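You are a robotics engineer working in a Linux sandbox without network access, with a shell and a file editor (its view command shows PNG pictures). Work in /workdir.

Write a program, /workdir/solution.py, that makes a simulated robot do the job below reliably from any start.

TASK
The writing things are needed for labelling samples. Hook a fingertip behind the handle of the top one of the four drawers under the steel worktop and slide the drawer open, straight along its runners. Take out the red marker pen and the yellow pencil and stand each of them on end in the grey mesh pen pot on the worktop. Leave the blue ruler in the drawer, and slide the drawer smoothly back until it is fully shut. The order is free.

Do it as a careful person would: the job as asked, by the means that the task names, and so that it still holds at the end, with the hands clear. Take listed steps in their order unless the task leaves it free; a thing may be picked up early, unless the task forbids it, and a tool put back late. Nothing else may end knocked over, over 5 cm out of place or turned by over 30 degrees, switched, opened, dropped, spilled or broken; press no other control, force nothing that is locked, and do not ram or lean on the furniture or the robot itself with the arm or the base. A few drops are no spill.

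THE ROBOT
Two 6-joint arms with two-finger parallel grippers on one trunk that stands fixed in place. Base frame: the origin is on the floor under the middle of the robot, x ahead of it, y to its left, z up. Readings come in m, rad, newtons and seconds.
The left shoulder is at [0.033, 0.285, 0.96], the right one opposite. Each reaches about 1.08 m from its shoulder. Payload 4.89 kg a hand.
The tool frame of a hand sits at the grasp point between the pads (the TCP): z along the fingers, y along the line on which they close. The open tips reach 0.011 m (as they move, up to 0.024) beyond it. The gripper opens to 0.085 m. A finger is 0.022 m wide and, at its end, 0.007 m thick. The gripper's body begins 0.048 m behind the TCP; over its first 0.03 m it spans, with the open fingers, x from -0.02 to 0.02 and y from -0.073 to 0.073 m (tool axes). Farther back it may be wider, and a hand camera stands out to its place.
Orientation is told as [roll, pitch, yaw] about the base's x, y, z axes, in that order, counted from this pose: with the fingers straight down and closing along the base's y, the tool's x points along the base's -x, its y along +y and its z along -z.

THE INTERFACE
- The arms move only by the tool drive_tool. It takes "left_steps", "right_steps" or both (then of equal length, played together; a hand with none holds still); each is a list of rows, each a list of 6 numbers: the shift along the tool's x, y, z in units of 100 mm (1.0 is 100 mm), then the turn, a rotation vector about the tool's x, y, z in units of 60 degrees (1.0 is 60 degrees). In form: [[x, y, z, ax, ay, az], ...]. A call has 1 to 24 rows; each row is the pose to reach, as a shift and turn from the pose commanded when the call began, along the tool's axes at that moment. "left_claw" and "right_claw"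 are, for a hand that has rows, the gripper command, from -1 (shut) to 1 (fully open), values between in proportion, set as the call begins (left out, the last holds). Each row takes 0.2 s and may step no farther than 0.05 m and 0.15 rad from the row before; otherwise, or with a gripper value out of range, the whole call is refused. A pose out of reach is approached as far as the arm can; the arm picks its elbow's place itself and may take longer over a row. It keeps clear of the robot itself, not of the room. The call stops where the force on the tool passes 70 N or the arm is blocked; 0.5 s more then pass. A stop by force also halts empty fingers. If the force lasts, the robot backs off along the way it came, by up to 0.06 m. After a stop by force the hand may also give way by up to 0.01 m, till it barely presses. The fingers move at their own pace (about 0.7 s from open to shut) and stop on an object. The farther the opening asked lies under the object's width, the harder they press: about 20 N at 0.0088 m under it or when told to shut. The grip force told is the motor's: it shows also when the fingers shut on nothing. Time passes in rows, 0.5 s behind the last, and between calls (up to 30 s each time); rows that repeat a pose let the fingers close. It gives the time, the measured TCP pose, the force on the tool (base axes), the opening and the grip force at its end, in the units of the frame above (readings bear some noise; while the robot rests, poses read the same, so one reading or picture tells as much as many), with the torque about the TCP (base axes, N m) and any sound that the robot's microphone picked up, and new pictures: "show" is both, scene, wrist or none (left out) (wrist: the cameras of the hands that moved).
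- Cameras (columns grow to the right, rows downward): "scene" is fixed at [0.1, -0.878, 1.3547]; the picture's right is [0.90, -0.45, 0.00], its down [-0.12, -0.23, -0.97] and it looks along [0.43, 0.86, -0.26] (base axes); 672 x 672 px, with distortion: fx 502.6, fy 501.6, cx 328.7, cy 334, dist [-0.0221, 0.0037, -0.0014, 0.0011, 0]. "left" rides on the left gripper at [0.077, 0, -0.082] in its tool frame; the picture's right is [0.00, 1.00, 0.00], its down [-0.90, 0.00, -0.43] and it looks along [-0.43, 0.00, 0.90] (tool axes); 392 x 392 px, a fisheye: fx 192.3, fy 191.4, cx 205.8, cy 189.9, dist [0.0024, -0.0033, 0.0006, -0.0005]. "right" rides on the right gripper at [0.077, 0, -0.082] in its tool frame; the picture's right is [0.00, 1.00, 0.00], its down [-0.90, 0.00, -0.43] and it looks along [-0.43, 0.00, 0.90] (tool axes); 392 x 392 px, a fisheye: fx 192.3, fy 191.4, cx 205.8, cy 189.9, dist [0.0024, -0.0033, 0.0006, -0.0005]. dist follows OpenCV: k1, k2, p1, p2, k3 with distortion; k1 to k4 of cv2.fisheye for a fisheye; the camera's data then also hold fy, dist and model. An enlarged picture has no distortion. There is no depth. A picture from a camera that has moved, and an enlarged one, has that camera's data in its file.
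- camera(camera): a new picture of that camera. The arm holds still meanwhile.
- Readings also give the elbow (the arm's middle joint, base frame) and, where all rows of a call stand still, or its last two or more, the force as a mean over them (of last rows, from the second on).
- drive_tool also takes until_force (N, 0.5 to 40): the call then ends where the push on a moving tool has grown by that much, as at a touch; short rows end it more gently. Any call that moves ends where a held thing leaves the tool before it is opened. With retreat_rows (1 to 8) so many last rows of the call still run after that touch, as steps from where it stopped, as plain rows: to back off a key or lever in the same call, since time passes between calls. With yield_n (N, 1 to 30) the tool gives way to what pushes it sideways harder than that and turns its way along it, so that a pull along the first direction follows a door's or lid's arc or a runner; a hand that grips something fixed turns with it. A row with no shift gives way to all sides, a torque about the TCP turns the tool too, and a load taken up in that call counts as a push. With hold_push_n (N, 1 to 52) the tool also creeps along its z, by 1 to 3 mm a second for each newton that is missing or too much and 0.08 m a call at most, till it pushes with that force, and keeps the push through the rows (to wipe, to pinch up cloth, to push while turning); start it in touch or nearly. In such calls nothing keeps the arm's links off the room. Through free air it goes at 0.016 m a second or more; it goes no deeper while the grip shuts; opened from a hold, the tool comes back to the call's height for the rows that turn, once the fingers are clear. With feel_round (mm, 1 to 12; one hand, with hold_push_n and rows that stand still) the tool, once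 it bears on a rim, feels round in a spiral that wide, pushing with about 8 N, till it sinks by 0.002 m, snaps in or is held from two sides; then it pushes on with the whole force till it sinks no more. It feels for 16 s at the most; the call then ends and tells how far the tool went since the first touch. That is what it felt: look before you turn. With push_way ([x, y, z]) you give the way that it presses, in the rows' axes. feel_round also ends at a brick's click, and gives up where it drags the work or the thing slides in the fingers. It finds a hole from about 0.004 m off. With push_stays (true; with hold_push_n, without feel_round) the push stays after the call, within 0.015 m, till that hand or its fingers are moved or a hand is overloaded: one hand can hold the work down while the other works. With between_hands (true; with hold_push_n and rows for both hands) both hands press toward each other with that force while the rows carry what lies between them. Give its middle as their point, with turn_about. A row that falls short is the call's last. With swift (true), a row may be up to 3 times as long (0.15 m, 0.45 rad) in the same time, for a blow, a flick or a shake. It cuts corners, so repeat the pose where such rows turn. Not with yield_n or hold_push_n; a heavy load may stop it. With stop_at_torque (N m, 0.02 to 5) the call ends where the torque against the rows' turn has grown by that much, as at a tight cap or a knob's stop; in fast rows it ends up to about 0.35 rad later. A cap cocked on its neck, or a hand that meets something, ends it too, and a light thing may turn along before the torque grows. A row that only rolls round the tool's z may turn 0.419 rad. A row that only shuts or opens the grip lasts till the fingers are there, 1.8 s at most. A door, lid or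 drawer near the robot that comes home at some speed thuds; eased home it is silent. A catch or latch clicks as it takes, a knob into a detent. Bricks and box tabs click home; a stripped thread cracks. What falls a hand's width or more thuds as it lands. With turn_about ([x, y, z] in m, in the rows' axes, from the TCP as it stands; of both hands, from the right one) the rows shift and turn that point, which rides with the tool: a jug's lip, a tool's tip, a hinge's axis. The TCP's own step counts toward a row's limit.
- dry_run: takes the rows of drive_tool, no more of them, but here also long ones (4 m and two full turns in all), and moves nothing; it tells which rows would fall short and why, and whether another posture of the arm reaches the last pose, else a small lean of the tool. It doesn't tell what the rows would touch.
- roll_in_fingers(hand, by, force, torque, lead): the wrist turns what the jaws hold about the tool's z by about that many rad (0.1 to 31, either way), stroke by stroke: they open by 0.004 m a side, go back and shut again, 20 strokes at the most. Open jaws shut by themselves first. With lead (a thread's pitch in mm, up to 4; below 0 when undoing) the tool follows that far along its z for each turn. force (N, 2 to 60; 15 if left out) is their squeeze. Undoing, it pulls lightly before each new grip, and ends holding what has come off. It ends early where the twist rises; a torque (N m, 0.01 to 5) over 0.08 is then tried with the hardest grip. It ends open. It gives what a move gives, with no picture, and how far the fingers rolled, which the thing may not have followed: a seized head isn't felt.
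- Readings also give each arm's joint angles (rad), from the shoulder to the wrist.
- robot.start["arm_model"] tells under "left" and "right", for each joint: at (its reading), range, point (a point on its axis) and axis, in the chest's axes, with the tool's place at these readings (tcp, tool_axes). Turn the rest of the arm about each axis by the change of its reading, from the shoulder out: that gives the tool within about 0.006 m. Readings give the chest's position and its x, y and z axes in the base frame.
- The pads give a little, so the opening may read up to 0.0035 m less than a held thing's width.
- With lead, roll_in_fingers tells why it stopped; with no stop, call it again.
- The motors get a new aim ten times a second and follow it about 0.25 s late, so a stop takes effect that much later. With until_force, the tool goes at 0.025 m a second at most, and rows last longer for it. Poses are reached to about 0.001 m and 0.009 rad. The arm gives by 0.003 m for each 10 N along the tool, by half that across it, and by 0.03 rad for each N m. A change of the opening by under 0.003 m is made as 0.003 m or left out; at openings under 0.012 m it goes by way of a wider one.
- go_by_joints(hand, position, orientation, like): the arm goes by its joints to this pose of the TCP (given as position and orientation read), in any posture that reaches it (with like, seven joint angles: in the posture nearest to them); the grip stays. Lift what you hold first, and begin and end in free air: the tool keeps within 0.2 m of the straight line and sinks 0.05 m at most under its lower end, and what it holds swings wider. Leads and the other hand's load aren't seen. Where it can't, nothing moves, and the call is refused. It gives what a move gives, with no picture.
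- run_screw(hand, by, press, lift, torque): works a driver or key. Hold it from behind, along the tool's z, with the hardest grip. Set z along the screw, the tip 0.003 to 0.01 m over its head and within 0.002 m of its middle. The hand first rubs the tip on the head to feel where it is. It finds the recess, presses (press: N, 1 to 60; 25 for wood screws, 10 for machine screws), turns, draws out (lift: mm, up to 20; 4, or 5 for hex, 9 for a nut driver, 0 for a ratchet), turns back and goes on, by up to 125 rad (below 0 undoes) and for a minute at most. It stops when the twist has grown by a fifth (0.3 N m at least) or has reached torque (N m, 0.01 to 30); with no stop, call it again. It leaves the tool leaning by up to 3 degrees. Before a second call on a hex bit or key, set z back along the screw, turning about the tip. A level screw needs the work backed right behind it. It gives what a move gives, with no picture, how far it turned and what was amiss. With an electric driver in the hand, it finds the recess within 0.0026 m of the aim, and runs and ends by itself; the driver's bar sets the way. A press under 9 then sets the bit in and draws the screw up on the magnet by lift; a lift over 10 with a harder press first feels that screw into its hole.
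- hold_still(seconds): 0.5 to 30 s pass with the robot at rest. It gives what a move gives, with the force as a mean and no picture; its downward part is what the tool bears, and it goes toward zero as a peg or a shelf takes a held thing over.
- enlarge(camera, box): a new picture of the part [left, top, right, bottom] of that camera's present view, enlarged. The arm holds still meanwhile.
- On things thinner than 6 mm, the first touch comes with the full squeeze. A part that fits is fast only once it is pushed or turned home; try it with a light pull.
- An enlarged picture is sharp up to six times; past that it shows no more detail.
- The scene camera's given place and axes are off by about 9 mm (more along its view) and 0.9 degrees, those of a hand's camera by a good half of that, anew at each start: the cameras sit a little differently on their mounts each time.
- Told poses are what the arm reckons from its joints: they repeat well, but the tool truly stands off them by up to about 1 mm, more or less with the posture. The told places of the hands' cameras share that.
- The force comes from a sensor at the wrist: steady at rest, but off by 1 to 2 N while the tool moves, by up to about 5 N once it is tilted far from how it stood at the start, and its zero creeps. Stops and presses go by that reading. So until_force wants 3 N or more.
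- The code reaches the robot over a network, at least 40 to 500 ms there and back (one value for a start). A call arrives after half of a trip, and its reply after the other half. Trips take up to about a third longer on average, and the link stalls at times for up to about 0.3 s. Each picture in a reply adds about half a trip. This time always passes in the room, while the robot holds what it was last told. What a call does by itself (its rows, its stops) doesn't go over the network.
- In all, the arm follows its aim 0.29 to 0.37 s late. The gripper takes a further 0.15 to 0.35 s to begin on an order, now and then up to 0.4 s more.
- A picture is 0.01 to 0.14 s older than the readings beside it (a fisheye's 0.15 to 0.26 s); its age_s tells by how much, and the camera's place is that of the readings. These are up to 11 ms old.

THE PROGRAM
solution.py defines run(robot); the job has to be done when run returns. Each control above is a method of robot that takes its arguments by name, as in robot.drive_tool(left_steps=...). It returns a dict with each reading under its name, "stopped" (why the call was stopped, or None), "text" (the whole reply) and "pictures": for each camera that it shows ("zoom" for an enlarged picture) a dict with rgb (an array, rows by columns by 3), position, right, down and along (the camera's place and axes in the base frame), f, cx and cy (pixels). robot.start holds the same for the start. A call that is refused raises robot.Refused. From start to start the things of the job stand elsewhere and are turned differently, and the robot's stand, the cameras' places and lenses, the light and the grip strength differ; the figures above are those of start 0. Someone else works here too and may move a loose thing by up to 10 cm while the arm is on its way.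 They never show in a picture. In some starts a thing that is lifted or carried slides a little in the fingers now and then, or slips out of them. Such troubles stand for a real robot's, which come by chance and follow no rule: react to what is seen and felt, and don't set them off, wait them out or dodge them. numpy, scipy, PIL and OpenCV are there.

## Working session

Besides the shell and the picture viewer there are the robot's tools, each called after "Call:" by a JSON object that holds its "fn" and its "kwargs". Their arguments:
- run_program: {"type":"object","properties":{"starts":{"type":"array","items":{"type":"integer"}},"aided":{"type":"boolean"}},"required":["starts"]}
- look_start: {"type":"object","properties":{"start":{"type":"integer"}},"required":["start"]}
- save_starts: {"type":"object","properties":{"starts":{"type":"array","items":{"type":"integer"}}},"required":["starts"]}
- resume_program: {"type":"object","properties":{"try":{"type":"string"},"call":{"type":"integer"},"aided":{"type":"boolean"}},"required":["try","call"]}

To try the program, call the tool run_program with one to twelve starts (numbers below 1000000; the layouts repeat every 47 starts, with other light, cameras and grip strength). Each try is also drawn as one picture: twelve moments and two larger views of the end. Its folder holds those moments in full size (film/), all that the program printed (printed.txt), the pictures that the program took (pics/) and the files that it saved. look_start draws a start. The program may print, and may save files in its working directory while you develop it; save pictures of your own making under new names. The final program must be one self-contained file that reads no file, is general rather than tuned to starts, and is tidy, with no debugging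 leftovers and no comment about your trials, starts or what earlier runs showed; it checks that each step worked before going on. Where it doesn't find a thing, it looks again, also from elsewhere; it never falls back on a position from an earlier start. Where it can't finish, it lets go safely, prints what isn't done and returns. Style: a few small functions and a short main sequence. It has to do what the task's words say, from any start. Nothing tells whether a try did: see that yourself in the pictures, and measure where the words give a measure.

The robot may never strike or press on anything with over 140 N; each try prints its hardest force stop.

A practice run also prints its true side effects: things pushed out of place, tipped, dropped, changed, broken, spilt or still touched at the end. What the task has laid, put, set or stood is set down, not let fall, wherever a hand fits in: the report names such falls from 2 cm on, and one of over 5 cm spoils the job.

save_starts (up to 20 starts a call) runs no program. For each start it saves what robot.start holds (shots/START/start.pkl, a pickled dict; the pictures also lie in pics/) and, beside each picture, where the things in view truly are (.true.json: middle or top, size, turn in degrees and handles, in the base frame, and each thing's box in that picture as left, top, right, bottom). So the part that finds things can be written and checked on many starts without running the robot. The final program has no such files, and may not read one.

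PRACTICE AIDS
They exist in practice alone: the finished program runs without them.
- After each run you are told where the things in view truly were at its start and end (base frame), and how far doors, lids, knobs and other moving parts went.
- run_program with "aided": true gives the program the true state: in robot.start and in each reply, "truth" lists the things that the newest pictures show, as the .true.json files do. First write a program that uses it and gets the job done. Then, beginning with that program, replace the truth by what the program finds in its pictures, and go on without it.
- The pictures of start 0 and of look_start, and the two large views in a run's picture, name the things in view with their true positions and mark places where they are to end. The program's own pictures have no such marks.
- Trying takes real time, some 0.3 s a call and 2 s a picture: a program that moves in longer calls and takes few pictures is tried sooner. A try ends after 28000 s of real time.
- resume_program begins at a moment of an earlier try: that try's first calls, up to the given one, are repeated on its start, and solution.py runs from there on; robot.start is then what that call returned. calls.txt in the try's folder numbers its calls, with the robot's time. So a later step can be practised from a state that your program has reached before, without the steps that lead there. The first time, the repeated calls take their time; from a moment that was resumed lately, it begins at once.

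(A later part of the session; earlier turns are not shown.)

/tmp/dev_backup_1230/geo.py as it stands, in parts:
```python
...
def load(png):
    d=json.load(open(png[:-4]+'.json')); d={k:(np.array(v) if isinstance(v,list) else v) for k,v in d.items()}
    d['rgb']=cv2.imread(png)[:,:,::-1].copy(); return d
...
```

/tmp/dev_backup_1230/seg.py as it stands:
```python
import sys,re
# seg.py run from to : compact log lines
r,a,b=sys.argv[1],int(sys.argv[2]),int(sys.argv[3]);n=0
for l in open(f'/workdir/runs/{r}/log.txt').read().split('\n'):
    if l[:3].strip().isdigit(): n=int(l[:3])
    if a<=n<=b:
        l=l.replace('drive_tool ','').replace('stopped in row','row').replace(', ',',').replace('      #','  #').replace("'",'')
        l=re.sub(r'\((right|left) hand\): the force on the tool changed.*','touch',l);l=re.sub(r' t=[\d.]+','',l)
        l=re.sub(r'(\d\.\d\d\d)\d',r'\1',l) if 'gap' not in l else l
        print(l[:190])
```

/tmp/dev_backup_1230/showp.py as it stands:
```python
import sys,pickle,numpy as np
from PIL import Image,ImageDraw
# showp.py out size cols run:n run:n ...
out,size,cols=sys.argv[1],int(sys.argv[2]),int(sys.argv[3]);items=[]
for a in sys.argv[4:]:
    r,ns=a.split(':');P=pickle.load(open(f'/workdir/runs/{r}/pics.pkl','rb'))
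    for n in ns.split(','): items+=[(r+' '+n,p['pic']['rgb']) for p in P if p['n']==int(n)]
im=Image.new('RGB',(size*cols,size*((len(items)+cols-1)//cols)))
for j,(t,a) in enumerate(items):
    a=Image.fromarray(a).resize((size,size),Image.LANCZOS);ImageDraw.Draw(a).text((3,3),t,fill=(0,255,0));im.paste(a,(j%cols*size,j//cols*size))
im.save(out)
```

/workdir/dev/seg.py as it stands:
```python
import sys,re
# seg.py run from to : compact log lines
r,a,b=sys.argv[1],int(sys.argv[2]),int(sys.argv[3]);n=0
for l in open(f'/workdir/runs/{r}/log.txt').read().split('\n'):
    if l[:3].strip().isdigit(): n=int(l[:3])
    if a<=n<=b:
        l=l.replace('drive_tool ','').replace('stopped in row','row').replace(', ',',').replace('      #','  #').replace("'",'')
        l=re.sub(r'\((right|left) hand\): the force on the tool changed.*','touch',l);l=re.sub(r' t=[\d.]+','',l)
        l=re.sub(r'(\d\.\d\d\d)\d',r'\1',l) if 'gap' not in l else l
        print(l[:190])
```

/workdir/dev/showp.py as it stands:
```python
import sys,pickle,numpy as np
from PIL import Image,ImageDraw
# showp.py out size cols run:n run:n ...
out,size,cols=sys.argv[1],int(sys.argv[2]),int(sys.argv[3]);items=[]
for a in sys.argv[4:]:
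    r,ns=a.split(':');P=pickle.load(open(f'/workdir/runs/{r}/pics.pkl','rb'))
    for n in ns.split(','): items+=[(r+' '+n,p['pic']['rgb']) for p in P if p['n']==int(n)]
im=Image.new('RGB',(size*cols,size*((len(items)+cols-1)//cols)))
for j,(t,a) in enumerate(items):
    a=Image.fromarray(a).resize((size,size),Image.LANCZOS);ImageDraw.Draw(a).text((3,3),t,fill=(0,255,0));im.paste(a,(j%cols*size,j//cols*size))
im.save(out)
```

```bash
cd /workdir; python3 dev/seg.py 020_start221 58 80 | cut -c1-200; echo; python3 dev/seg.py 020_start219 26 80 | grep -v "travel\|feel\|jaws" | cut -c1-200; echo; python3 dev/seg.py 020_start220 36 80 | grep -v "travel" | cut -c1-200; echo; python3 dev/seg.py 020_start213 52 70 | grep -v "travel" | cut -c1-200
```

```text
 58 camera take_pen
  # find_pen [yellow pencil] -> [[0.562,0.120,0.771],[0.640,-0.033,0.771]] score 0.84
 59 take_pen right n=5 p=[0.5787,0.0882,0.8169] F=[0.8,0.0,0.9] gap=0.0244
 60 feel<take_pen right n=15 p=[0.5789,0.0882,0.7919] F=[0.1,-0.3,1.7] gap=0.0244 STOP row 15 touch
 61 take_pen right n=1 p=[0.5791,0.0883,0.7927] F=[0.2,0.0,0.7] gap=0.0244
 62 jaws<take_pen right n=5 p=[0.5791,0.0884,0.7929] F=[0.2,0.2,1.4] gap=0.0068
 63 take_pen right n=12 p=[0.5792,0.0891,0.9997] F=[-0.1,0.1,-0.3] gap=0.0068
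  # take_pen [yellow pencil] -> [pen,[[-0.035,0.000,0.022],[0.136,-0.000,0.021]]]
 65 camera stand_pen
  # pen_in_hand [yellow pencil] -> [[-0.035,0.0,0.022],[0.136,0.0,0.021]] score 0.96
 66 travel<stand_pen right n=20 p=[0.792,-0.1101,1.177] F=[0.7,0.4,1.3] gap=0.0068
 68 camera stand_pen
  # find_pot [] -> [0.890,-0.163,0.91] score 0.86
  # pen_in_hand [yellow pencil] -> [[-0.035,0.0,0.022],[0.136,0.0,0.021]] score 0.98
  # pen_in_pot [red marker] -> [[0.888,-0.157,0.913],[0.926,-0.186,1.039]] score 0.75
  # free_spot [] -> [-0.000,-0.019,-0.0]
 69 travel<stand_pen right n=12 p=[0.8871,-0.1829,1.2069] F=[1.1,2.0,3.1] gap=0.0068
 71 camera stand_pen
  # pen_in_hand [yellow pencil] -> [[-0.035,0.0,0.022],[0.136,0.0,0.021]] score 0.98
 72 stand_pen right n=1 p=[0.8869,-0.1841,1.2072] F=[1.5,1.7,3.1] gap=0.0068
 73 feel<stand_pen right n=17 p=[0.8869,-0.1841,1.1244] F=[2.1,1.7,3.1] gap=0.0068
 74 feel<stand_pen right n=16 p=[0.8864,-0.1833,1.0527] F=[1.2,2.0,4.5] gap=0.0068 STOP row 16 touch
 76 camera stand_pen
  # mesh_in_view [] -> True
 77 jaws<stand_pen right n=5 p=[0.8867,-0.1834,1.0528] F=[1.7,1.4,3.7] gap=0.0240
 78 stand_pen right n=8 p=[0.8124,-0.2068,1.0702] F=[2.4,2.3,3.4] gap=0.0240
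  # stand_pen [yellow pencil] -> None
 79 travel<look_at<locate_pot right n=9 p=[0.8103,-0.1632,1.1612] F=[1.1,0.7,2.0] gap=0.0853

 27 camera stand_pen
  # pen_in_hand [red marker] -> [[-0.009,0.0,0.006],[0.078,0.0,0.108]] score 0.84
  # stand_pen [red marker] -> None
 29 camera lay_pen
  # pen_in_hand [red marker] -> [[-0.009,0.0,0.006],[0.078,0.0,0.108]] score 0.84
 32 lay_pen right n=5 p=[0.5824,0.054,0.8516] F=[-2.2,0.8,0.2] gap=0.0167
 35 let_go<lay_pen right n=5 p=[0.5828,-0.0076,0.878] F=[-1.9,-0.2,-0.4] gap=0.0365
  # lay_pen [red marker] -> None
 38 camera look_at<locate_pot
  # find_pot [] -> [0.994,-0.184,0.91] score 0.96
 41 camera look_at<locate_pen
  # find_pen [red marker] -> [[0.585,0.047,0.776],[0.585,0.182,0.776]] score 0.87
  # plan [right,[[0.585,0.047,0.776],[0.585,0.182,0.776]],8,0]
 44 camera take_pen
  # find_pen [red marker] -> [[0.583,0.046,0.776],[0.582,0.181,0.776]] score 0.91
 45 take_pen right n=5 p=[0.5833,0.0595,0.8175] F=[-0.5,-0.2,0.2] gap=0.0365
 47 take_pen right n=1 p=[0.583,0.0623,0.7926] F=[-0.7,0.0,-0.3] gap=0.0365
 49 take_pen right n=12 p=[0.5824,0.0618,0.9944] F=[-0.3,-0.4,-0.5] gap=0.0167
  # take_pen [red marker] -> [pen,[[-0.017,0.0,0.014],[0.115,0.000,0.033]]]
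 51 camera stand_pen
  # pen_in_hand [red marker] -> [[-0.004,0.0,0.011],[0.076,0.0,0.120]] score 0.85
  # stand_pen [red marker] -> None
 53 camera lay_pen
  # pen_in_hand [red marker] -> [[-0.004,0.0,0.011],[0.076,0.0,0.120]] score 0.85
 55 lay_pen right n=6 p=[0.5817,0.0565,0.8603] F=[-1.0,0.0,0.1] gap=0.0167
 58 let_go<lay_pen right n=6 p=[0.5838,-0.0075,0.8769] F=[-0.9,-0.9,0.0] gap=0.0365
  # lay_pen [red marker] -> None
 61 camera look_at<locate_pot
  # find_pot [] -> [0.994,-0.184,0.91] score 0.94
 64 camera look_at<locate_pen
  # find_pen [red marker] -> [[0.585,0.048,0.776],[0.585,0.183,0.776]] score 0.87
  # plan [right,[[0.585,0.048,0.776],[0.585,0.183,0.776]],8,0]
 67 camera take_pen
  # find_pen [red marker] -> [[0.582,0.047,0.776],[0.583,0.182,0.776]] score 0.91
 68 take_pen right n=4 p=[0.582,0.0606,0.8177] F=[-0.5,-0.6,0.3] gap=0.0359
 70 take_pen right n=1 p=[0.5826,0.0627,0.7928] F=[-0.4,0.1,0.3] gap=0.0359
 72 take_pen right n=12 p=[0.5826,0.0626,0.9947] F=[-0.4,-0.9,0.0] gap=0.0167
  # take_pen [red marker] -> [pen,[[-0.017,0.000,0.014],[0.116,-0.000,0.033]]]
 74 camera stand_pen
  # pen_in_hand [red marker] -> [[-0.014,0.0,0.015],[0.119,0.0,0.034]] score 0.95
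 77 camera stand_pen
  # find_pot [] -> [0.995,-0.184,0.91] score 0.96
  # pen_in_hand [red marker] -> [[-0.015,0.0,0.015],[0.118,0.0,0.034]] score 0.95
  # free_spot [] -> [0.0,0.0,0.0]
 80 camera stand_pen
  # pen_in_hand [red marker] -> [[-0.015,0.0,0.015],[0.118,0.0,0.034]] score 0.95

 36 take_pen left n=12 p=[0.439,-0.0411,0.9957] F=[-0.3,-0.8,-0.9] gap=0.0168
  # take_pen [red marker] -> [pen,[[-0.017,0.000,0.015],[0.116,0.000,0.034]]]
 38 camera stand_pen
  # pen_in_hand [red marker] -> [[-0.017,0.0,0.015],[0.116,0.0,0.034]] score 0.95
 42 camera stand_pen
  # find_pot [] -> [0.792,-0.261,0.91] score 0.97
  # pen_in_hand [red marker] -> [[-0.017,0.0,0.014],[0.114,0.0,0.043]] score 0.96
  # free_spot [] -> [0.0,0.0,0.0]
 45 camera stand_pen
  # pen_in_hand [red marker] -> [[-0.017,0.0,0.014],[0.114,0.0,0.041]] score 0.97
 46 stand_pen left n=1 p=[0.7902,-0.26,1.1508] F=[-0.4,-0.4,-2.1] gap=0.0164
 47 feel<stand_pen left n=13 p=[0.7908,-0.2602,1.0884] F=[0.0,-0.7,-2.0] gap=0.0164
 48 feel<stand_pen left n=12 p=[0.7905,-0.2602,1.0609] F=[-0.2,-0.4,-2.0] gap=0.0000 STOP row 9 touch
 49 jaws<stand_pen left n=5 p=[0.7905,-0.2603,1.061] F=[0.0,-0.4,-2.0] gap=0.0360
 50 stand_pen left n=9 p=[0.7366,-0.2099,1.0926] F=[0.2,-1.2,-2.6] gap=0.0360
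  # stand_pen [red marker] -> None
 55 camera look_at<locate_pot
  # find_pot [] -> [0.79,-0.261,0.91] score 0.93
  # pen_in_pot [red marker] -> [[0.786,-0.259,0.913],[0.783,-0.257,1.048]] score 0.68
 58 camera look_at<locate_pen
  # find_pen [yellow pencil] -> [[0.766,0.185,0.771],[0.595,0.169,0.771]] score 0.86
  # plan [right,[[0.595,0.169,0.771],[0.766,0.185,0.771]],15,0]
 62 camera take_pen
  # find_pen [yellow pencil] -> [[0.768,0.189,0.771],[0.597,0.172,0.771]] score 0.96
 63 take_pen right n=5 p=[0.6211,0.1745,0.8185] F=[0.5,0.6,0.1] gap=0.0236
 64 feel<take_pen right n=15 p=[0.6289,0.1752,0.7927] F=[0.4,0.7,1.4] gap=0.0240 STOP row 15 touch
 65 take_pen right n=1 p=[0.6279,0.1749,0.7937] F=[0.5,0.9,0.3] gap=0.0240
 66 jaws<take_pen right n=5 p=[0.6279,0.1749,0.794] F=[0.5,1.1,0.7] gap=0.0068
 67 take_pen right n=15 p=[0.5561,0.1765,1.0] F=[0.8,0.7,-0.4] gap=0.0068
  # take_pen [yellow pencil] -> [pen,[[-0.035,-0.000,0.014],[0.131,-0.0,0.058]]]
 69 camera stand_pen
  # pen_in_hand [yellow pencil] -> [[-0.035,0.0,0.014],[0.131,0.0,0.058]] score 0.97
 73 camera stand_pen
  # find_pot [] -> [0.79,-0.263,0.91] score 0.91
  # pen_in_hand [yellow pencil] -> [[-0.034,0.0,0.013],[0.130,0.0,0.060]] score 0.97
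  # pen_in_pot [red marker] -> [[0.784,-0.257,0.913],[0.789,-0.257,1.047]] score 0.69
  # free_spot [] -> [0.004,-0.020,-0.0]
 76 camera stand_pen
  # pen_in_hand [yellow pencil] -> [[-0.034,0.0,0.013],[0.130,0.0,0.060]] score 0.98
 77 stand_pen right n=1 p=[0.7805,-0.2872,1.2126] F=[0.7,0.6,3.1] gap=0.0068
 78 feel<stand_pen right n=17 p=[0.7799,-0.2871,1.1287] F=[1.1,0.5,2.9] gap=0.0068
 79 feel<stand_pen right n=16 p=[0.7802,-0.2862,1.0548] F=[1.1,0.9,3.5] gap=0.0068 STOP row 16 touch

 52 camera take_pen
  # find_pen [yellow pencil] -> [[0.784,-0.066,0.771],[0.946,-0.008,0.771]] score 0.95
 53 take_pen left n=5 p=[0.8116,-0.0563,0.8186] F=[-0.3,0.5,0.5] gap=0.0243
 54 feel<take_pen left n=15 p=[0.8151,-0.0555,0.7927] F=[0.0,0.5,1.3] gap=0.0243 STOP row 15 touch
 55 take_pen left n=1 p=[0.8152,-0.0556,0.7939] F=[-0.2,0.1,0.6] gap=0.0243
 56 jaws<take_pen left n=5 p=[0.8152,-0.0557,0.7942] F=[-0.2,0.1,1.2] gap=0.0068
 57 take_pen left n=14 p=[0.7683,-0.0548,1.0004] F=[0.1,0.5,0.2] gap=0.0068
  # take_pen [yellow pencil] -> [pen,[[-0.035,-0.000,0.018],[0.134,-0.000,0.041]]]
 59 camera stand_pen
  # pen_in_hand [yellow pencil] -> [[-0.035,0.0,0.018],[0.135,0.0,0.041]] score 0.97
  # stand_pen [yellow pencil] -> None
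 61 camera lay_pen
  # pen_in_hand [yellow pencil] -> [[-0.035,0.0,0.018],[0.135,0.0,0.041]] score 0.97
 63 lay_pen left n=6 p=[0.7337,0.0113,0.8181] F=[-0.2,0.3,0.4] gap=0.0068
 64 feel<lay_pen left n=5 p=[0.734,0.0122,0.7941] F=[-0.4,-0.1,0.8] gap=0.0068 STOP row 5 touch
 65 jaws<let_go<lay_pen left n=5 p=[0.734,0.0122,0.7941] F=[-0.3,0.2,0.8] gap=0.0239
 66 let_go<lay_pen left n=6 p=[0.7336,-0.0009,0.8932] F=[-0.2,0.2,-0.2] gap=0.0239
  # lay_pen [yellow pencil] -> None
```

```bash
cd /workdir; python3 dev/seg.py 020_start221 79 83 | cut -c1-200; python3 dev/seg.py 020_start220 80 88 | cut -c1-200; cat > /tmp/q.py <<'EOF'
import pickle,sys,numpy as np
from PIL import Image
im=Image.new('RGB',(1400,700))
for j,r in enumerate(('020_start221','020_start220')):
    p=pickle.load(open(f'/workdir/runs/{r}/pics.pkl','rb'))[-1]['pic']['rgb']
    im.paste(Image.fromarray(p).crop((116,40,296,220)).resize((700,700),Image.LANCZOS),(700*j,0))
im.save('/tmp/m.png')
EOF
python3 /tmp/q.py
```

```text
 79 travel<look_at<locate_pot right n=9 p=[0.8103,-0.1632,1.1612] F=[1.1,0.7,2.0] gap=0.0853
 81 camera look_at<locate_pot
  # find_pot [] -> [0.890,-0.164,0.91] score 0.84
  # pen_in_pot [yellow pencil] -> [[0.878,-0.182,0.913],[0.951,-0.177,1.068]] score 0.85
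 82 travel<shut_drawer right n=13 p=[0.4712,-0.0727,1.0346] F=[0.9,0.2,1.7] gap=0.0000
 83 travel<shut_drawer right n=12 p=[0.16,0.0107,0.9186] F=[0.5,-0.2,0.8] gap=0.0000
 81 camera stand_pen
  # mesh_in_view [] -> True
 82 jaws<stand_pen right n=5 p=[0.7801,-0.2862,1.0548] F=[0.8,0.0,2.2] gap=0.0240
 83 stand_pen right n=8 p=[0.7075,-0.3017,1.0829] F=[1.3,0.8,2.6] gap=0.0240
  # stand_pen [yellow pencil] -> None
 84 travel<look_at<locate_pot right n=10 p=[0.7093,-0.2634,1.1617] F=[1.4,0.4,0.3] gap=0.0852
 86 camera look_at<locate_pot
  # find_pot [] -> [0.792,-0.261,0.91] score 0.90
  # pen_in_pot [yellow pencil] -> [[0.775,-0.288,0.913],[0.848,-0.223,1.054]] score 0.55
 87 travel<shut_drawer right n=23 p=[0.217,0.0667,0.9166] F=[1.0,0.0,-0.1] gap=0.0000
 88 shut_drawer right n=6 p=[0.2515,0.0677,0.8093] F=[0.4,0.4,0.3] gap=0.0000
```

View /tmp/m.png

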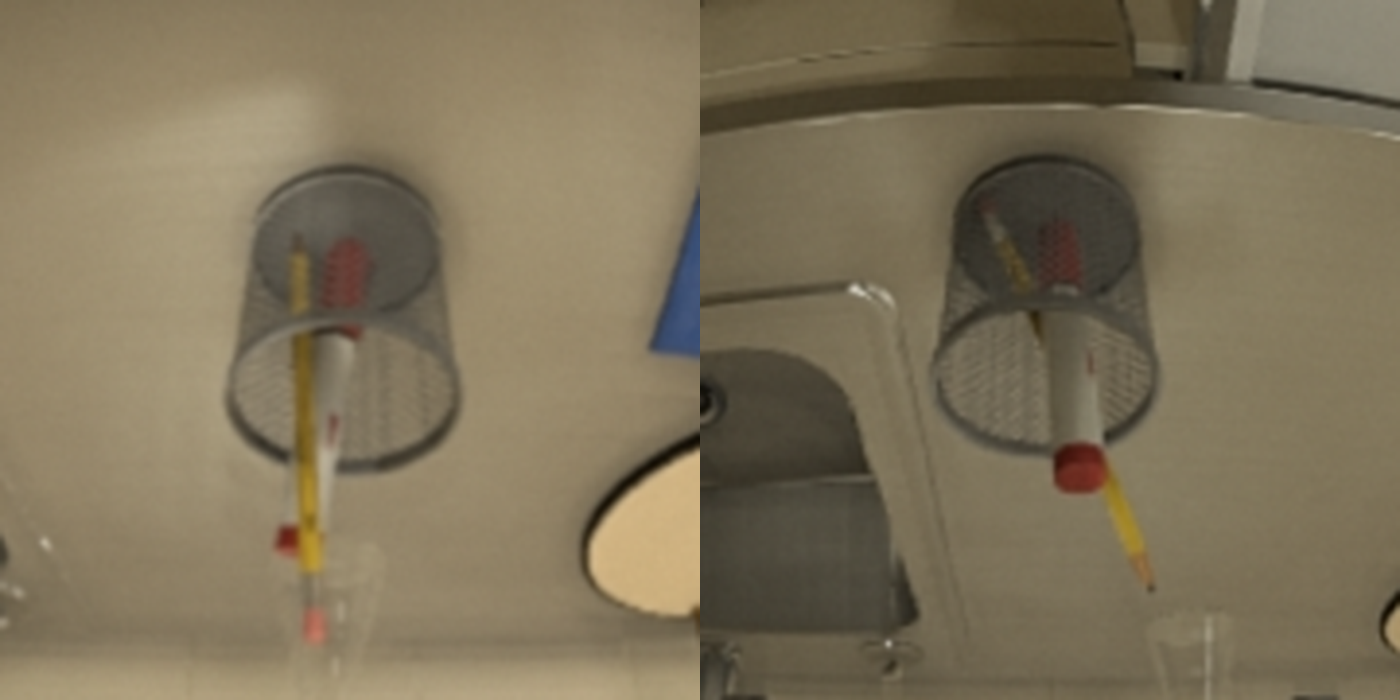

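Call:
{"fn": "run_program", "kwargs": {"starts": [223,224,225,226,227,228,229,230,231,232,233,234]}}

```text
start 223: the program ran to its end; ended at 190 s after 82 calls; force stops 0; side effects: none; picture: runs/021_start223/film.png
truly, at the start (base frame, m): top sink unit drawer middle [1.088, -0.29, 0.787], slid to 0.0 (shut 0.0, open 0.475); pen pot middle [0.918, -0.505, 0.959], turned 2.0 degrees
truly, at the end (base frame, m): top sink unit drawer middle [1.088, -0.29, 0.787], slid to -0.0 (shut 0.0, open 0.475); marker pen middle [0.935, -0.507, 0.98], turned 173.0 degrees; pen pot middle [0.918, -0.505, 0.959], turned 2.0 degrees; pencil middle [0.933, -0.496, 0.985], turned -175.0 degrees
truly, parts that move: top sink unit drawer slides from 0 (shut) to 475 (open) mm: 0 at the start, 0 to 464 on the way, -0 at the end; second sink unit drawer slides from 0 (shut) to 475 (open) mm: 0 at the start, 0 to 0 on the way, 0 at the end; third sink unit drawer slides from 0 (shut) to 475 (open) mm: 0 at the start, 0 to 0 on the way, 0 at the end; tap spout turns from 0 (shut) to 60 (open) degrees: 0 at the start, 0 to 0 on the way, 0 at the end

start 224: the program ran to its end; ended at 200 s after 88 calls; force stops 0; side effects: none; picture: runs/021_start224/film.png
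truly, at the start (base frame, m): top sink unit drawer middle [1.075, 0.114, 0.787], slid to 0.0 (shut 0.0, open 0.475); pen pot middle [0.897, 0.011, 0.959], turned 18.0 degrees
truly, at the end (base frame, m): top sink unit drawer middle [1.075, 0.114, 0.787], slid to -0.0 (shut 0.0, open 0.475); marker pen middle [0.924, -0.093, 0.98], turned 144.0 degrees; pen pot middle [0.91, -0.082, 0.959], turned 21.0 degrees; pencil middle [0.925, -0.083, 0.985], turned 171.0 degrees
truly, parts that move: top sink unit drawer slides from 0 (shut) to 475 (open) mm: 0 at the start, 0 to 462.3 on the way, -0 at the end; second sink unit drawer slides from 0 (shut) to 475 (open) mm: 0 at the start, 0 to 0 on the way, 0 at the end; third sink unit drawer slides from 0 (shut) to 475 (open) mm: 0 at the start, 0 to 0 on the way, 0 at the end

start 225: the program ran to its end; ended at 214 s after 88 calls; force stops 0; side effects: none; picture: runs/021_start225/film.png
truly, at the start (base frame, m): top sink unit drawer middle [0.925, 0.014, 0.787], slid to 0.0 (shut 0.0, open 0.475); pen pot middle [0.837, -0.176, 0.959], turned 153.0 degrees
truly, at the end (base frame, m): top sink unit drawer middle [0.925, 0.014, 0.787], slid to -0.0 (shut 0.0, open 0.475); marker pen middle [0.848, -0.187, 0.98], turned -39.0 degrees; pen pot middle [0.837, -0.177, 0.959], turned 153.0 degrees; pencil middle [0.843, -0.194, 0.999], turned -168.0 degrees
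truly, parts that move: top sink unit drawer slides from 0 (shut) to 475 (open) mm: 0 at the start, 0 to 455.4 on the way, -0 at the end; second sink unit drawer slides from 0 (shut) to 475 (open) mm: 0 at the start, 0 to 0 on the way, 0 at the end; third sink unit drawer slides from 0 (shut) to 475 (open) mm: 0 at the start, 0 to 0 on the way, 0 at the end

start 226: the program ran to its end; ended at 194 s after 83 calls; force stops 0; side effects: none; picture: runs/021_start226/film.png
truly, at the start (base frame, m): top sink unit drawer middle [1.025, 0.014, 0.787], slid to 0.0 (shut 0.0, open 0.475); pen pot middle [0.819, -0.129, 0.959], turned 95.0 degrees
truly, at the end (base frame, m): top sink unit drawer middle [1.025, 0.014, 0.787], slid to -0.0 (shut 0.0, open 0.475); marker pen middle [0.832, -0.12, 0.979], turned -157.0 degrees; pen pot middle [0.819, -0.129, 0.959], turned 95.0 degrees; pencil middle [0.833, -0.136, 0.985], turned 173.0 degrees
truly, parts that move: top sink unit drawer slides from 0 (shut) to 475 (open) mm: 0 at the start, 0 to 464 on the way, -0 at the end; second sink unit drawer slides from 0 (shut) to 475 (open) mm: 0 at the start, 0 to 0 on the way, 0 at the end; third sink unit drawer slides from 0 (shut) to 475 (open) mm: 0 at the start, 0 to 0 on the way, 0 at the end

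start 227: the program ran to its end; ended at 173 s after 79 calls; force stops 0; side effects: none; picture: runs/021_start227/film.png
truly, at the start (base frame, m): top sink unit drawer middle [0.912, -0.679, 0.787], slid to 0.0 (shut 0.0, open 0.475); pen pot middle [0.64, -0.783, 0.959], turned 31.0 degrees
truly, at the end (base frame, m): top sink unit drawer middle [0.912, -0.679, 0.787], slid to -0.0 (shut 0.0, open 0.475); marker pen middle [0.648, -0.782, 0.975], turned 145.0 degrees; pen pot middle [0.64, -0.782, 0.959], turned 30.0 degrees; pencil middle [0.648, -0.8, 0.987], turned -32.0 degrees
truly, parts that move: top sink unit drawer slides from 0 (shut) to 475 (open) mm: 0 at the start, 0 to 466.1 on the way, -0 at the end; second sink unit drawer slides from 0 (shut) to 475 (open) mm: 0 at the start, 0 to 0 on the way, 0 at the end; third sink unit drawer slides from 0 (shut) to 475 (open) mm: 0 at the start, 0 to 0 on the way, 0 at the end

start 228: the program ran to its end; ended at 226 s after 93 calls; force stops 0; side effects: none; picture: runs/021_start228/film.png
truly, at the start (base frame, m): top sink unit drawer middle [0.925, 0.114, 0.787], slid to 0.0 (shut 0.0, open 0.475); pen pot middle [0.784, -0.207, 0.959], turned 131.0 degrees
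truly, at the end (base frame, m): top sink unit drawer middle [0.925, 0.114, 0.787], slid to -0.0 (shut 0.0, open 0.475); marker pen middle [0.795, -0.22, 0.98], turned 138.0 degrees; pen pot middle [0.784, -0.207, 0.959], turned 132.0 degrees; pencil middle [0.8, -0.209, 0.986], turned -11.0 degrees
truly, parts that move: top sink unit drawer slides from 0 (shut) to 475 (open) mm: 0 at the start, 0 to 453.3 on the way, -0 at the end; second sink unit drawer slides from 0 (shut) to 475 (open) mm: 0 at the start, 0 to 0 on the way, 0 at the end; third sink unit drawer slides from 0 (shut) to 475 (open) mm: 0 at the start, 0 to 0 on the way, 0 at the end

start 229: the program ran to its end; ended at 190 s after 85 calls; force stops 0; side effects: none; picture: runs/021_start229/film.png
truly, at the start (base frame, m): top sink unit drawer middle [0.925, 0.014, 0.787], slid to 0.0 (shut 0.0, open 0.475); pen pot middle [1.047, -0.134, 0.959], turned 163.0 degrees
truly, at the end (base frame, m): top sink unit drawer middle [0.925, 0.014, 0.787], slid to -0.0 (shut 0.0, open 0.475); marker pen middle [1.061, -0.136, 0.979], turned 6.0 degrees; pen pot middle [1.047, -0.134, 0.959], turned 163.0 degrees; pencil middle [1.058, -0.117, 0.986], turned -159.0 degrees
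truly, parts that move: top sink unit drawer slides from 0 (shut) to 475 (open) mm: 0 at the start, 0 to 453.1 on the way, -0 at the end; second sink unit drawer slides from 0 (shut) to 475 (open) mm: 0 at the start, 0 to 0 on the way, 0 at the end; third sink unit drawer slides from 0 (shut) to 475 (open) mm: 0 at the start, 0 to 0 on the way, 0 at the end

start 230: the program ran to its end; ended at 224 s after 85 calls; force stops 0; side effects: none; picture: runs/021_start230/film.png
truly, at the start (base frame, m): top sink unit drawer middle [0.975, 0.164, 0.787], slid to 0.0 (shut 0.0, open 0.475); pen pot middle [1.003, 0.073, 0.959], turned -120.0 degrees
truly, at the end (base frame, m): top sink unit drawer middle [0.975, 0.164, 0.787], slid to -0.0 (shut 0.0, open 0.475); marker pen middle [1.019, 0.064, 0.98], turned 157.0 degrees; pen pot middle [1.003, 0.073, 0.959], turned -120.0 degrees; pencil middle [1.022, 0.076, 0.987], turned 150.0 degrees
truly, parts that move: top sink unit drawer slides from 0 (shut) to 475 (open) mm: 0 at the start, 0 to 440.2 on the way, -0 at the end; second sink unit drawer slides from 0 (shut) to 475 (open) mm: 0 at the start, 0 to 0 on the way, 0 at the end; third sink unit drawer slides from 0 (shut) to 475 (open) mm: 0 at the start, 0 to 0 on the way, 0 at the end

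start 231: the program ran to its end; ended at 208 s after 85 calls; force stops 0; side effects: none; picture: runs/021_start231/film.png
truly, at the start (base frame, m): top sink unit drawer middle [0.975, 0.164, 0.787], slid to 0.0 (shut 0.0, open 0.475); pen pot middle [0.944, -0.07, 0.959], turned -70.0 degrees
truly, at the end (base frame, m): top sink unit drawer middle [0.975, 0.164, 0.787], slid to -0.0 (shut 0.0, open 0.475); marker pen middle [0.956, -0.081, 0.98], turned -37.0 degrees; pen pot middle [0.944, -0.07, 0.959], turned -70.0 degrees; pencil middle [0.963, -0.07, 0.987], turned -30.0 degrees
truly, parts that move: top sink unit drawer slides from 0 (shut) to 475 (open) mm: 0 at the start, 0 to 443.3 on the way, -0 at the end; second sink unit drawer slides from 0 (shut) to 475 (open) mm: 0 at the start, 0 to 0 on the way, 0 at the end; third sink unit drawer slides from 0 (shut) to 475 (open) mm: 0 at the start, 0 to 0 on the way, 0 at the end

start 232: the program ran to its end; ended at 228 s after 91 calls; force stops 0; side effects: none; picture: runs/021_start232/film.png
truly, at the start (base frame, m): top sink unit drawer middle [0.925, 0.114, 0.787], slid to 0.0 (shut 0.0, open 0.475); pen pot middle [0.736, -0.238, 0.959], turned 128.0 degrees
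truly, at the end (base frame, m): top sink unit drawer middle [0.925, 0.114, 0.787], slid to -0.0 (shut 0.0, open 0.475); marker pen middle [0.744, -0.251, 0.979], turned -52.0 degrees; pen pot middle [0.736, -0.238, 0.959], turned 128.0 degrees; pencil middle [0.755, -0.242, 0.986], turned 131.0 degrees
truly, parts that move: top sink unit drawer slides from 0 (shut) to 475 (open) mm: 0 at the start, 0 to 454.1 on the way, -0 at the end; second sink unit drawer slides from 0 (shut) to 475 (open) mm: 0 at the start, 0 to 0 on the way, 0 at the end; third sink unit drawer slides from 0 (shut) to 475 (open) mm: 0 at the start, 0 to 0 on the way, 0 at the end

start 233: the program ran to its end; ended at 253 s after 89 calls; force stops 0; side effects: none; picture: runs/021_start233/film.png
truly, at the start (base frame, m): top sink unit drawer middle [1.159, -0.149, 0.787], slid to 0.0 (shut 0.0, open 0.475); pen pot middle [0.957, -0.304, 0.959], turned -73.0 degrees
truly, at the end (base frame, m): top sink unit drawer middle [1.159, -0.149, 0.787], slid to -0.0 (shut 0.0, open 0.475); marker pen middle [0.971, -0.3, 0.979], turned 11.0 degrees; pen pot middle [0.958, -0.304, 0.959], turned -73.0 degrees; pencil middle [0.975, -0.312, 0.987], turned 6.0 degrees
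truly, parts that move: top sink unit drawer slides from 0 (shut) to 475 (open) mm: 0 at the start, 0 to 462.9 on the way, -0 at the end; second sink unit drawer slides from 0 (shut) to 475 (open) mm: 0 at the start, 0 to 0 on the way, 0 at the end; third sink unit drawer slides from 0 (shut) to 475 (open) mm: 0 at the start, 0 to 0 on the way, 0 at the end

start 234: the program ran to its end; ended at 205 s after 80 calls; force stops 0; side effects: none; picture: runs/021_start234/film.png
truly, at the start (base frame, m): top sink unit drawer middle [0.975, 0.064, 0.787], slid to 0.0 (shut 0.0, open 0.475); pen pot middle [0.969, -0.067, 0.959], turned 128.0 degrees
truly, at the end (base frame, m): top sink unit drawer middle [0.975, 0.064, 0.787], slid to -0.0 (shut 0.0, open 0.475); marker pen middle [0.987, -0.064, 0.981], turned -166.0 degrees; pen pot middle [0.969, -0.067, 0.959], turned 128.0 degrees; pencil middle [0.98, -0.054, 0.985], turned -156.0 degrees
truly, parts that move: top sink unit drawer slides from 0 (shut) to 475 (open) mm: 0 at the start, 0 to 445.1 on the way, -0 at the end; second sink unit drawer slides from 0 (shut) to 475 (open) mm: 0 at the start, 0 to 0 on the way, 0 at the end; third sink unit drawer slides from 0 (shut) to 475 (open) mm: 0 at the start, 0 to 0 on the way, 0 at the end
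```

```bash
cd /workdir; python3 dev/summ.py '021_*'
```

```text
021_start223 n=82 t=189.8 takeM standM takeP standP | cabinet=0.82 pot=0.83 pen=0.87 hand=0.95 inpot=0.73 | 
021_start224 n=88 t=200.5 takeM standM takeP standP | cabinet=0.84 pot=0.56 pen=0.85 hand=0.94 inpot=0.73 | 
021_start225 n=88 t=213.6 takeM standM takeP standP | cabinet=0.81 pot=0.84 pen=0.86 hand=0.71 inpot=0.83 | 
021_start226 n=83 t=194.4 takeM standM takeP standP | cabinet=0.68 pot=0.80 pen=0.84 hand=0.95 inpot=0.76 | 
021_start227 n=79 t=173.2 takeM standM takeP standP | cabinet=0.84 pot=0.86 pen=0.86 hand=0.94 inpot=0.76 | 
021_start228 n=93 t=225.5 takeM standM takeP standP | cabinet=0.86 pot=0.81 pen=0.88 hand=0.96 inpot=0.74 | 
021_start229 n=85 t=190.3 takeM standM takeP standP | cabinet=0.85 pot=0.78 pen=0.86 hand=0.73 inpot=0.82 | 
021_start230 n=85 t=224.3 takeM standM takeP standP | cabinet=0.83 pot=0.86 pen=0.84 hand=0.94 inpot=0.75 | 
021_start231 n=85 t=207.7 takeM standM takeP standP | cabinet=0.83 pot=0.77 pen=0.85 hand=0.75 inpot=0.81 | 
021_start232 n=91 t=228.3 takeM standM takeP standP | cabinet=0.83 pot=0.84 pen=0.85 hand=0.80 inpot=0.81 | 
021_start233 n=89 t=252.7 takeM standM takeP standP | cabinet=0.87 pot=0.83 pen=0.88 hand=0.67 inpot=0.67 | 
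021_start234 n=80 t=204.7 takeM standM takeP standP | cabinet=0.86 pot=0.92 pen=0.88 hand=0.95 inpot=0.79 | 
```

```bash
cd /workdir; python3 dev/seg.py 021_start224 24 52 | cut -c1-200; echo; grep -n "pen_in_hand\|pen_in_pot\|camera stand" runs/021_start233/log.txt | cut -c1-200
```

```text
 24 take_pen left n=5 p=[0.5876,0.0334,0.8178] F=[-0.4,-0.2,0.5] gap=0.0364
 25 feel<take_pen left n=15 p=[0.5849,0.0327,0.7917] F=[-0.2,0.1,1.1] gap=0.0369 STOP row 15 touch
 26 take_pen left n=1 p=[0.5848,0.0327,0.7928] F=[-0.1,0.2,0.0] gap=0.0364
 27 jaws<take_pen left n=5 p=[0.5848,0.0325,0.7932] F=[0.0,-0.7,1.1] gap=0.0169
 28 take_pen left n=12 p=[0.5841,0.0339,0.9948] F=[-0.1,0.2,-0.4] gap=0.0169
  # take_pen [red marker] -> [pen,[[-0.017,0.000,0.014],[0.115,0.001,0.034]]]
 30 camera stand_pen
  # pen_in_hand [red marker] -> [[-0.016,0.0,0.015],[0.116,0.0,0.034]] score 0.94
 31 travel<stand_pen left n=13 p=[0.8573,0.1091,1.1348] F=[-0.1,0.1,0.3] gap=0.0164
 33 camera stand_pen
  # find_pot [] -> [0.913,-0.085,0.91] score 0.98
  # pen_in_hand [red marker] -> [[-0.017,0.0,0.014],[0.116,0.0,0.034]] score 0.97
  # free_spot [] -> [0.0,0.0,0.0]
 34 travel<stand_pen left n=5 p=[0.8848,0.024,1.1347] F=[0.7,0.7,0.7] gap=0.0164
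 36 camera stand_pen
  # find_pot [] -> [0.912,-0.085,0.91] score 0.99
  # pen_in_hand [red marker] -> [[-0.017,0.0,0.014],[0.115,0.0,0.034]] score 0.97
  # free_spot [] -> [0.0,0.0,0.0]
 37 travel<stand_pen left n=7 p=[0.9099,-0.085,1.1495] F=[0.7,1.7,1.7] gap=0.0164
 39 camera stand_pen
  # pen_in_hand [red marker] -> [[-0.017,0.0,0.014],[0.115,0.0,0.034]] score 0.97
 40 stand_pen left n=1 p=[0.9098,-0.0849,1.1496] F=[0.7,2.0,1.7] gap=0.0164
 41 feel<stand_pen left n=13 p=[0.9103,-0.0841,1.0863] F=[0.8,1.7,1.7] gap=0.0164
 42 feel<stand_pen left n=12 p=[0.9104,-0.0845,1.0373] F=[0.5,1.4,3.4] gap=0.0164 STOP row 12 touch
 44 camera stand_pen
  # mesh_in_view [] -> True
 45 jaws<stand_pen left n=5 p=[0.9103,-0.0845,1.0374] F=[0.4,1.4,1.9] gap=0.0364
 46 stand_pen left n=8 p=[0.846,-0.0461,1.0652] F=[0.6,1.7,2.0] gap=0.0364
  # stand_pen [red marker] -> None
 47 travel<look_at<locate_pot left n=9 p=[0.8318,-0.0854,1.1618] F=[-0.3,0.3,0.6] gap=0.0853
 49 camera look_at<locate_pot
  # find_pot [] -> [0.912,-0.081,0.91] score 0.90
  # pen_in_pot [red marker] -> [[0.91,-0.081,0.913],[0.947,-0.105,1.040]] score 0.73
 50 travel<look_at<locate_pen left n=11 p=[0.6182,0.1183,1.0809] F=[-0.2,-0.4,0.1] gap=0.0853
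 52 camera look_at<locate_pen
  # find_pen [yellow pencil] -> [[0.63,0.095,0.771],[0.791,0.035,0.771]] score 0.93
  # plan [right,[[0.63,0.095,0.771],[0.791,0.035,0.771]],0,0]

38: 33 camera stand_pen
39:      # pen_in_hand ['red marker'] -> [[-0.0148, 0.0, 0.0213], [0.1202, 0.0, 0.0214]] score 0.68
42: 37 camera stand_pen
44:      # pen_in_hand ['red marker'] -> [[-0.0141, 0.0, 0.0213], [0.1209, 0.0, 0.0214]] score 0.68
47: 40 camera stand_pen
48:      # pen_in_hand ['red marker'] -> [[-0.0148, 0.0, 0.0213], [0.1202, 0.0, 0.0214]] score 0.67
51: 44 camera stand_pen
59:      # pen_in_pot ['red marker'] -> [[0.9399, -0.2983, 0.913], [1.0013, -0.2983, 1.0332]] score 0.83
76: 65 camera stand_pen
77:      # pen_in_hand ['yellow pencil'] -> [[-0.0343, 0.0, 0.0298], [0.1351, -0.0, -0.0001]] score 0.97
79: 68 camera stand_pen
81:      # pen_in_hand ['yellow pencil'] -> [[-0.0343, 0.0, 0.0298], [0.1351, -0.0, -0.0001]] score 0.97
82:      # pen_in_pot ['red marker'] -> [[0.9382, -0.3021, 0.913], [0.9975, -0.3, 1.0343]] score 0.85
85: 71 camera stand_pen
86:      # pen_in_hand ['yellow pencil'] -> [[-0.0353, 0.0, 0.03], [0.1341, -0.0, 0.0]] score 0.97
90: 76 camera stand_pen
98:      # pen_in_pot ['yellow pencil'] -> [[0.9742, -0.3314, 0.913], [0.9248, -0.2555, 1.0592]] score 0.67
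```

```bash
cd /workdir; grep -n "find_pot\|camera" runs/021_start224/log.txt | cut -c1-160 | head -30; python3 dev/showp.py /tmp/m.png 500 3 021_start224:7,8,9,10,11 021_start233:33,37,40,44,76,81,82
```

```text
7:  5 camera look_at<locate_cabinet
11:  9 camera look_at<locate_pot
12:      # find_pot [] -> [0.8933, 0.0018, 0.91] score 0.56
20: 17 camera look_at<locate_pen
27: 23 camera take_pen
35: 30 camera stand_pen
38: 33 camera stand_pen
39:      # find_pot [] -> [0.9133, -0.0857, 0.91] score 0.98
43: 36 camera stand_pen
44:      # find_pot [] -> [0.9121, -0.0857, 0.91] score 0.99
48: 39 camera stand_pen
53: 44 camera stand_pen
59: 49 camera look_at<locate_pot
60:      # find_pot [] -> [0.9121, -0.0819, 0.91] score 0.90
63: 52 camera look_at<locate_pen
69: 57 camera take_pen
77: 64 camera stand_pen
81: 68 camera stand_pen
82:      # find_pot [] -> [0.9096, -0.0832, 0.91] score 0.91
87: 71 camera stand_pen
92: 76 camera stand_pen
98: 81 camera look_at<locate_pot
99:      # find_pot [] -> [0.9108, -0.0844, 0.91] score 0.86
```

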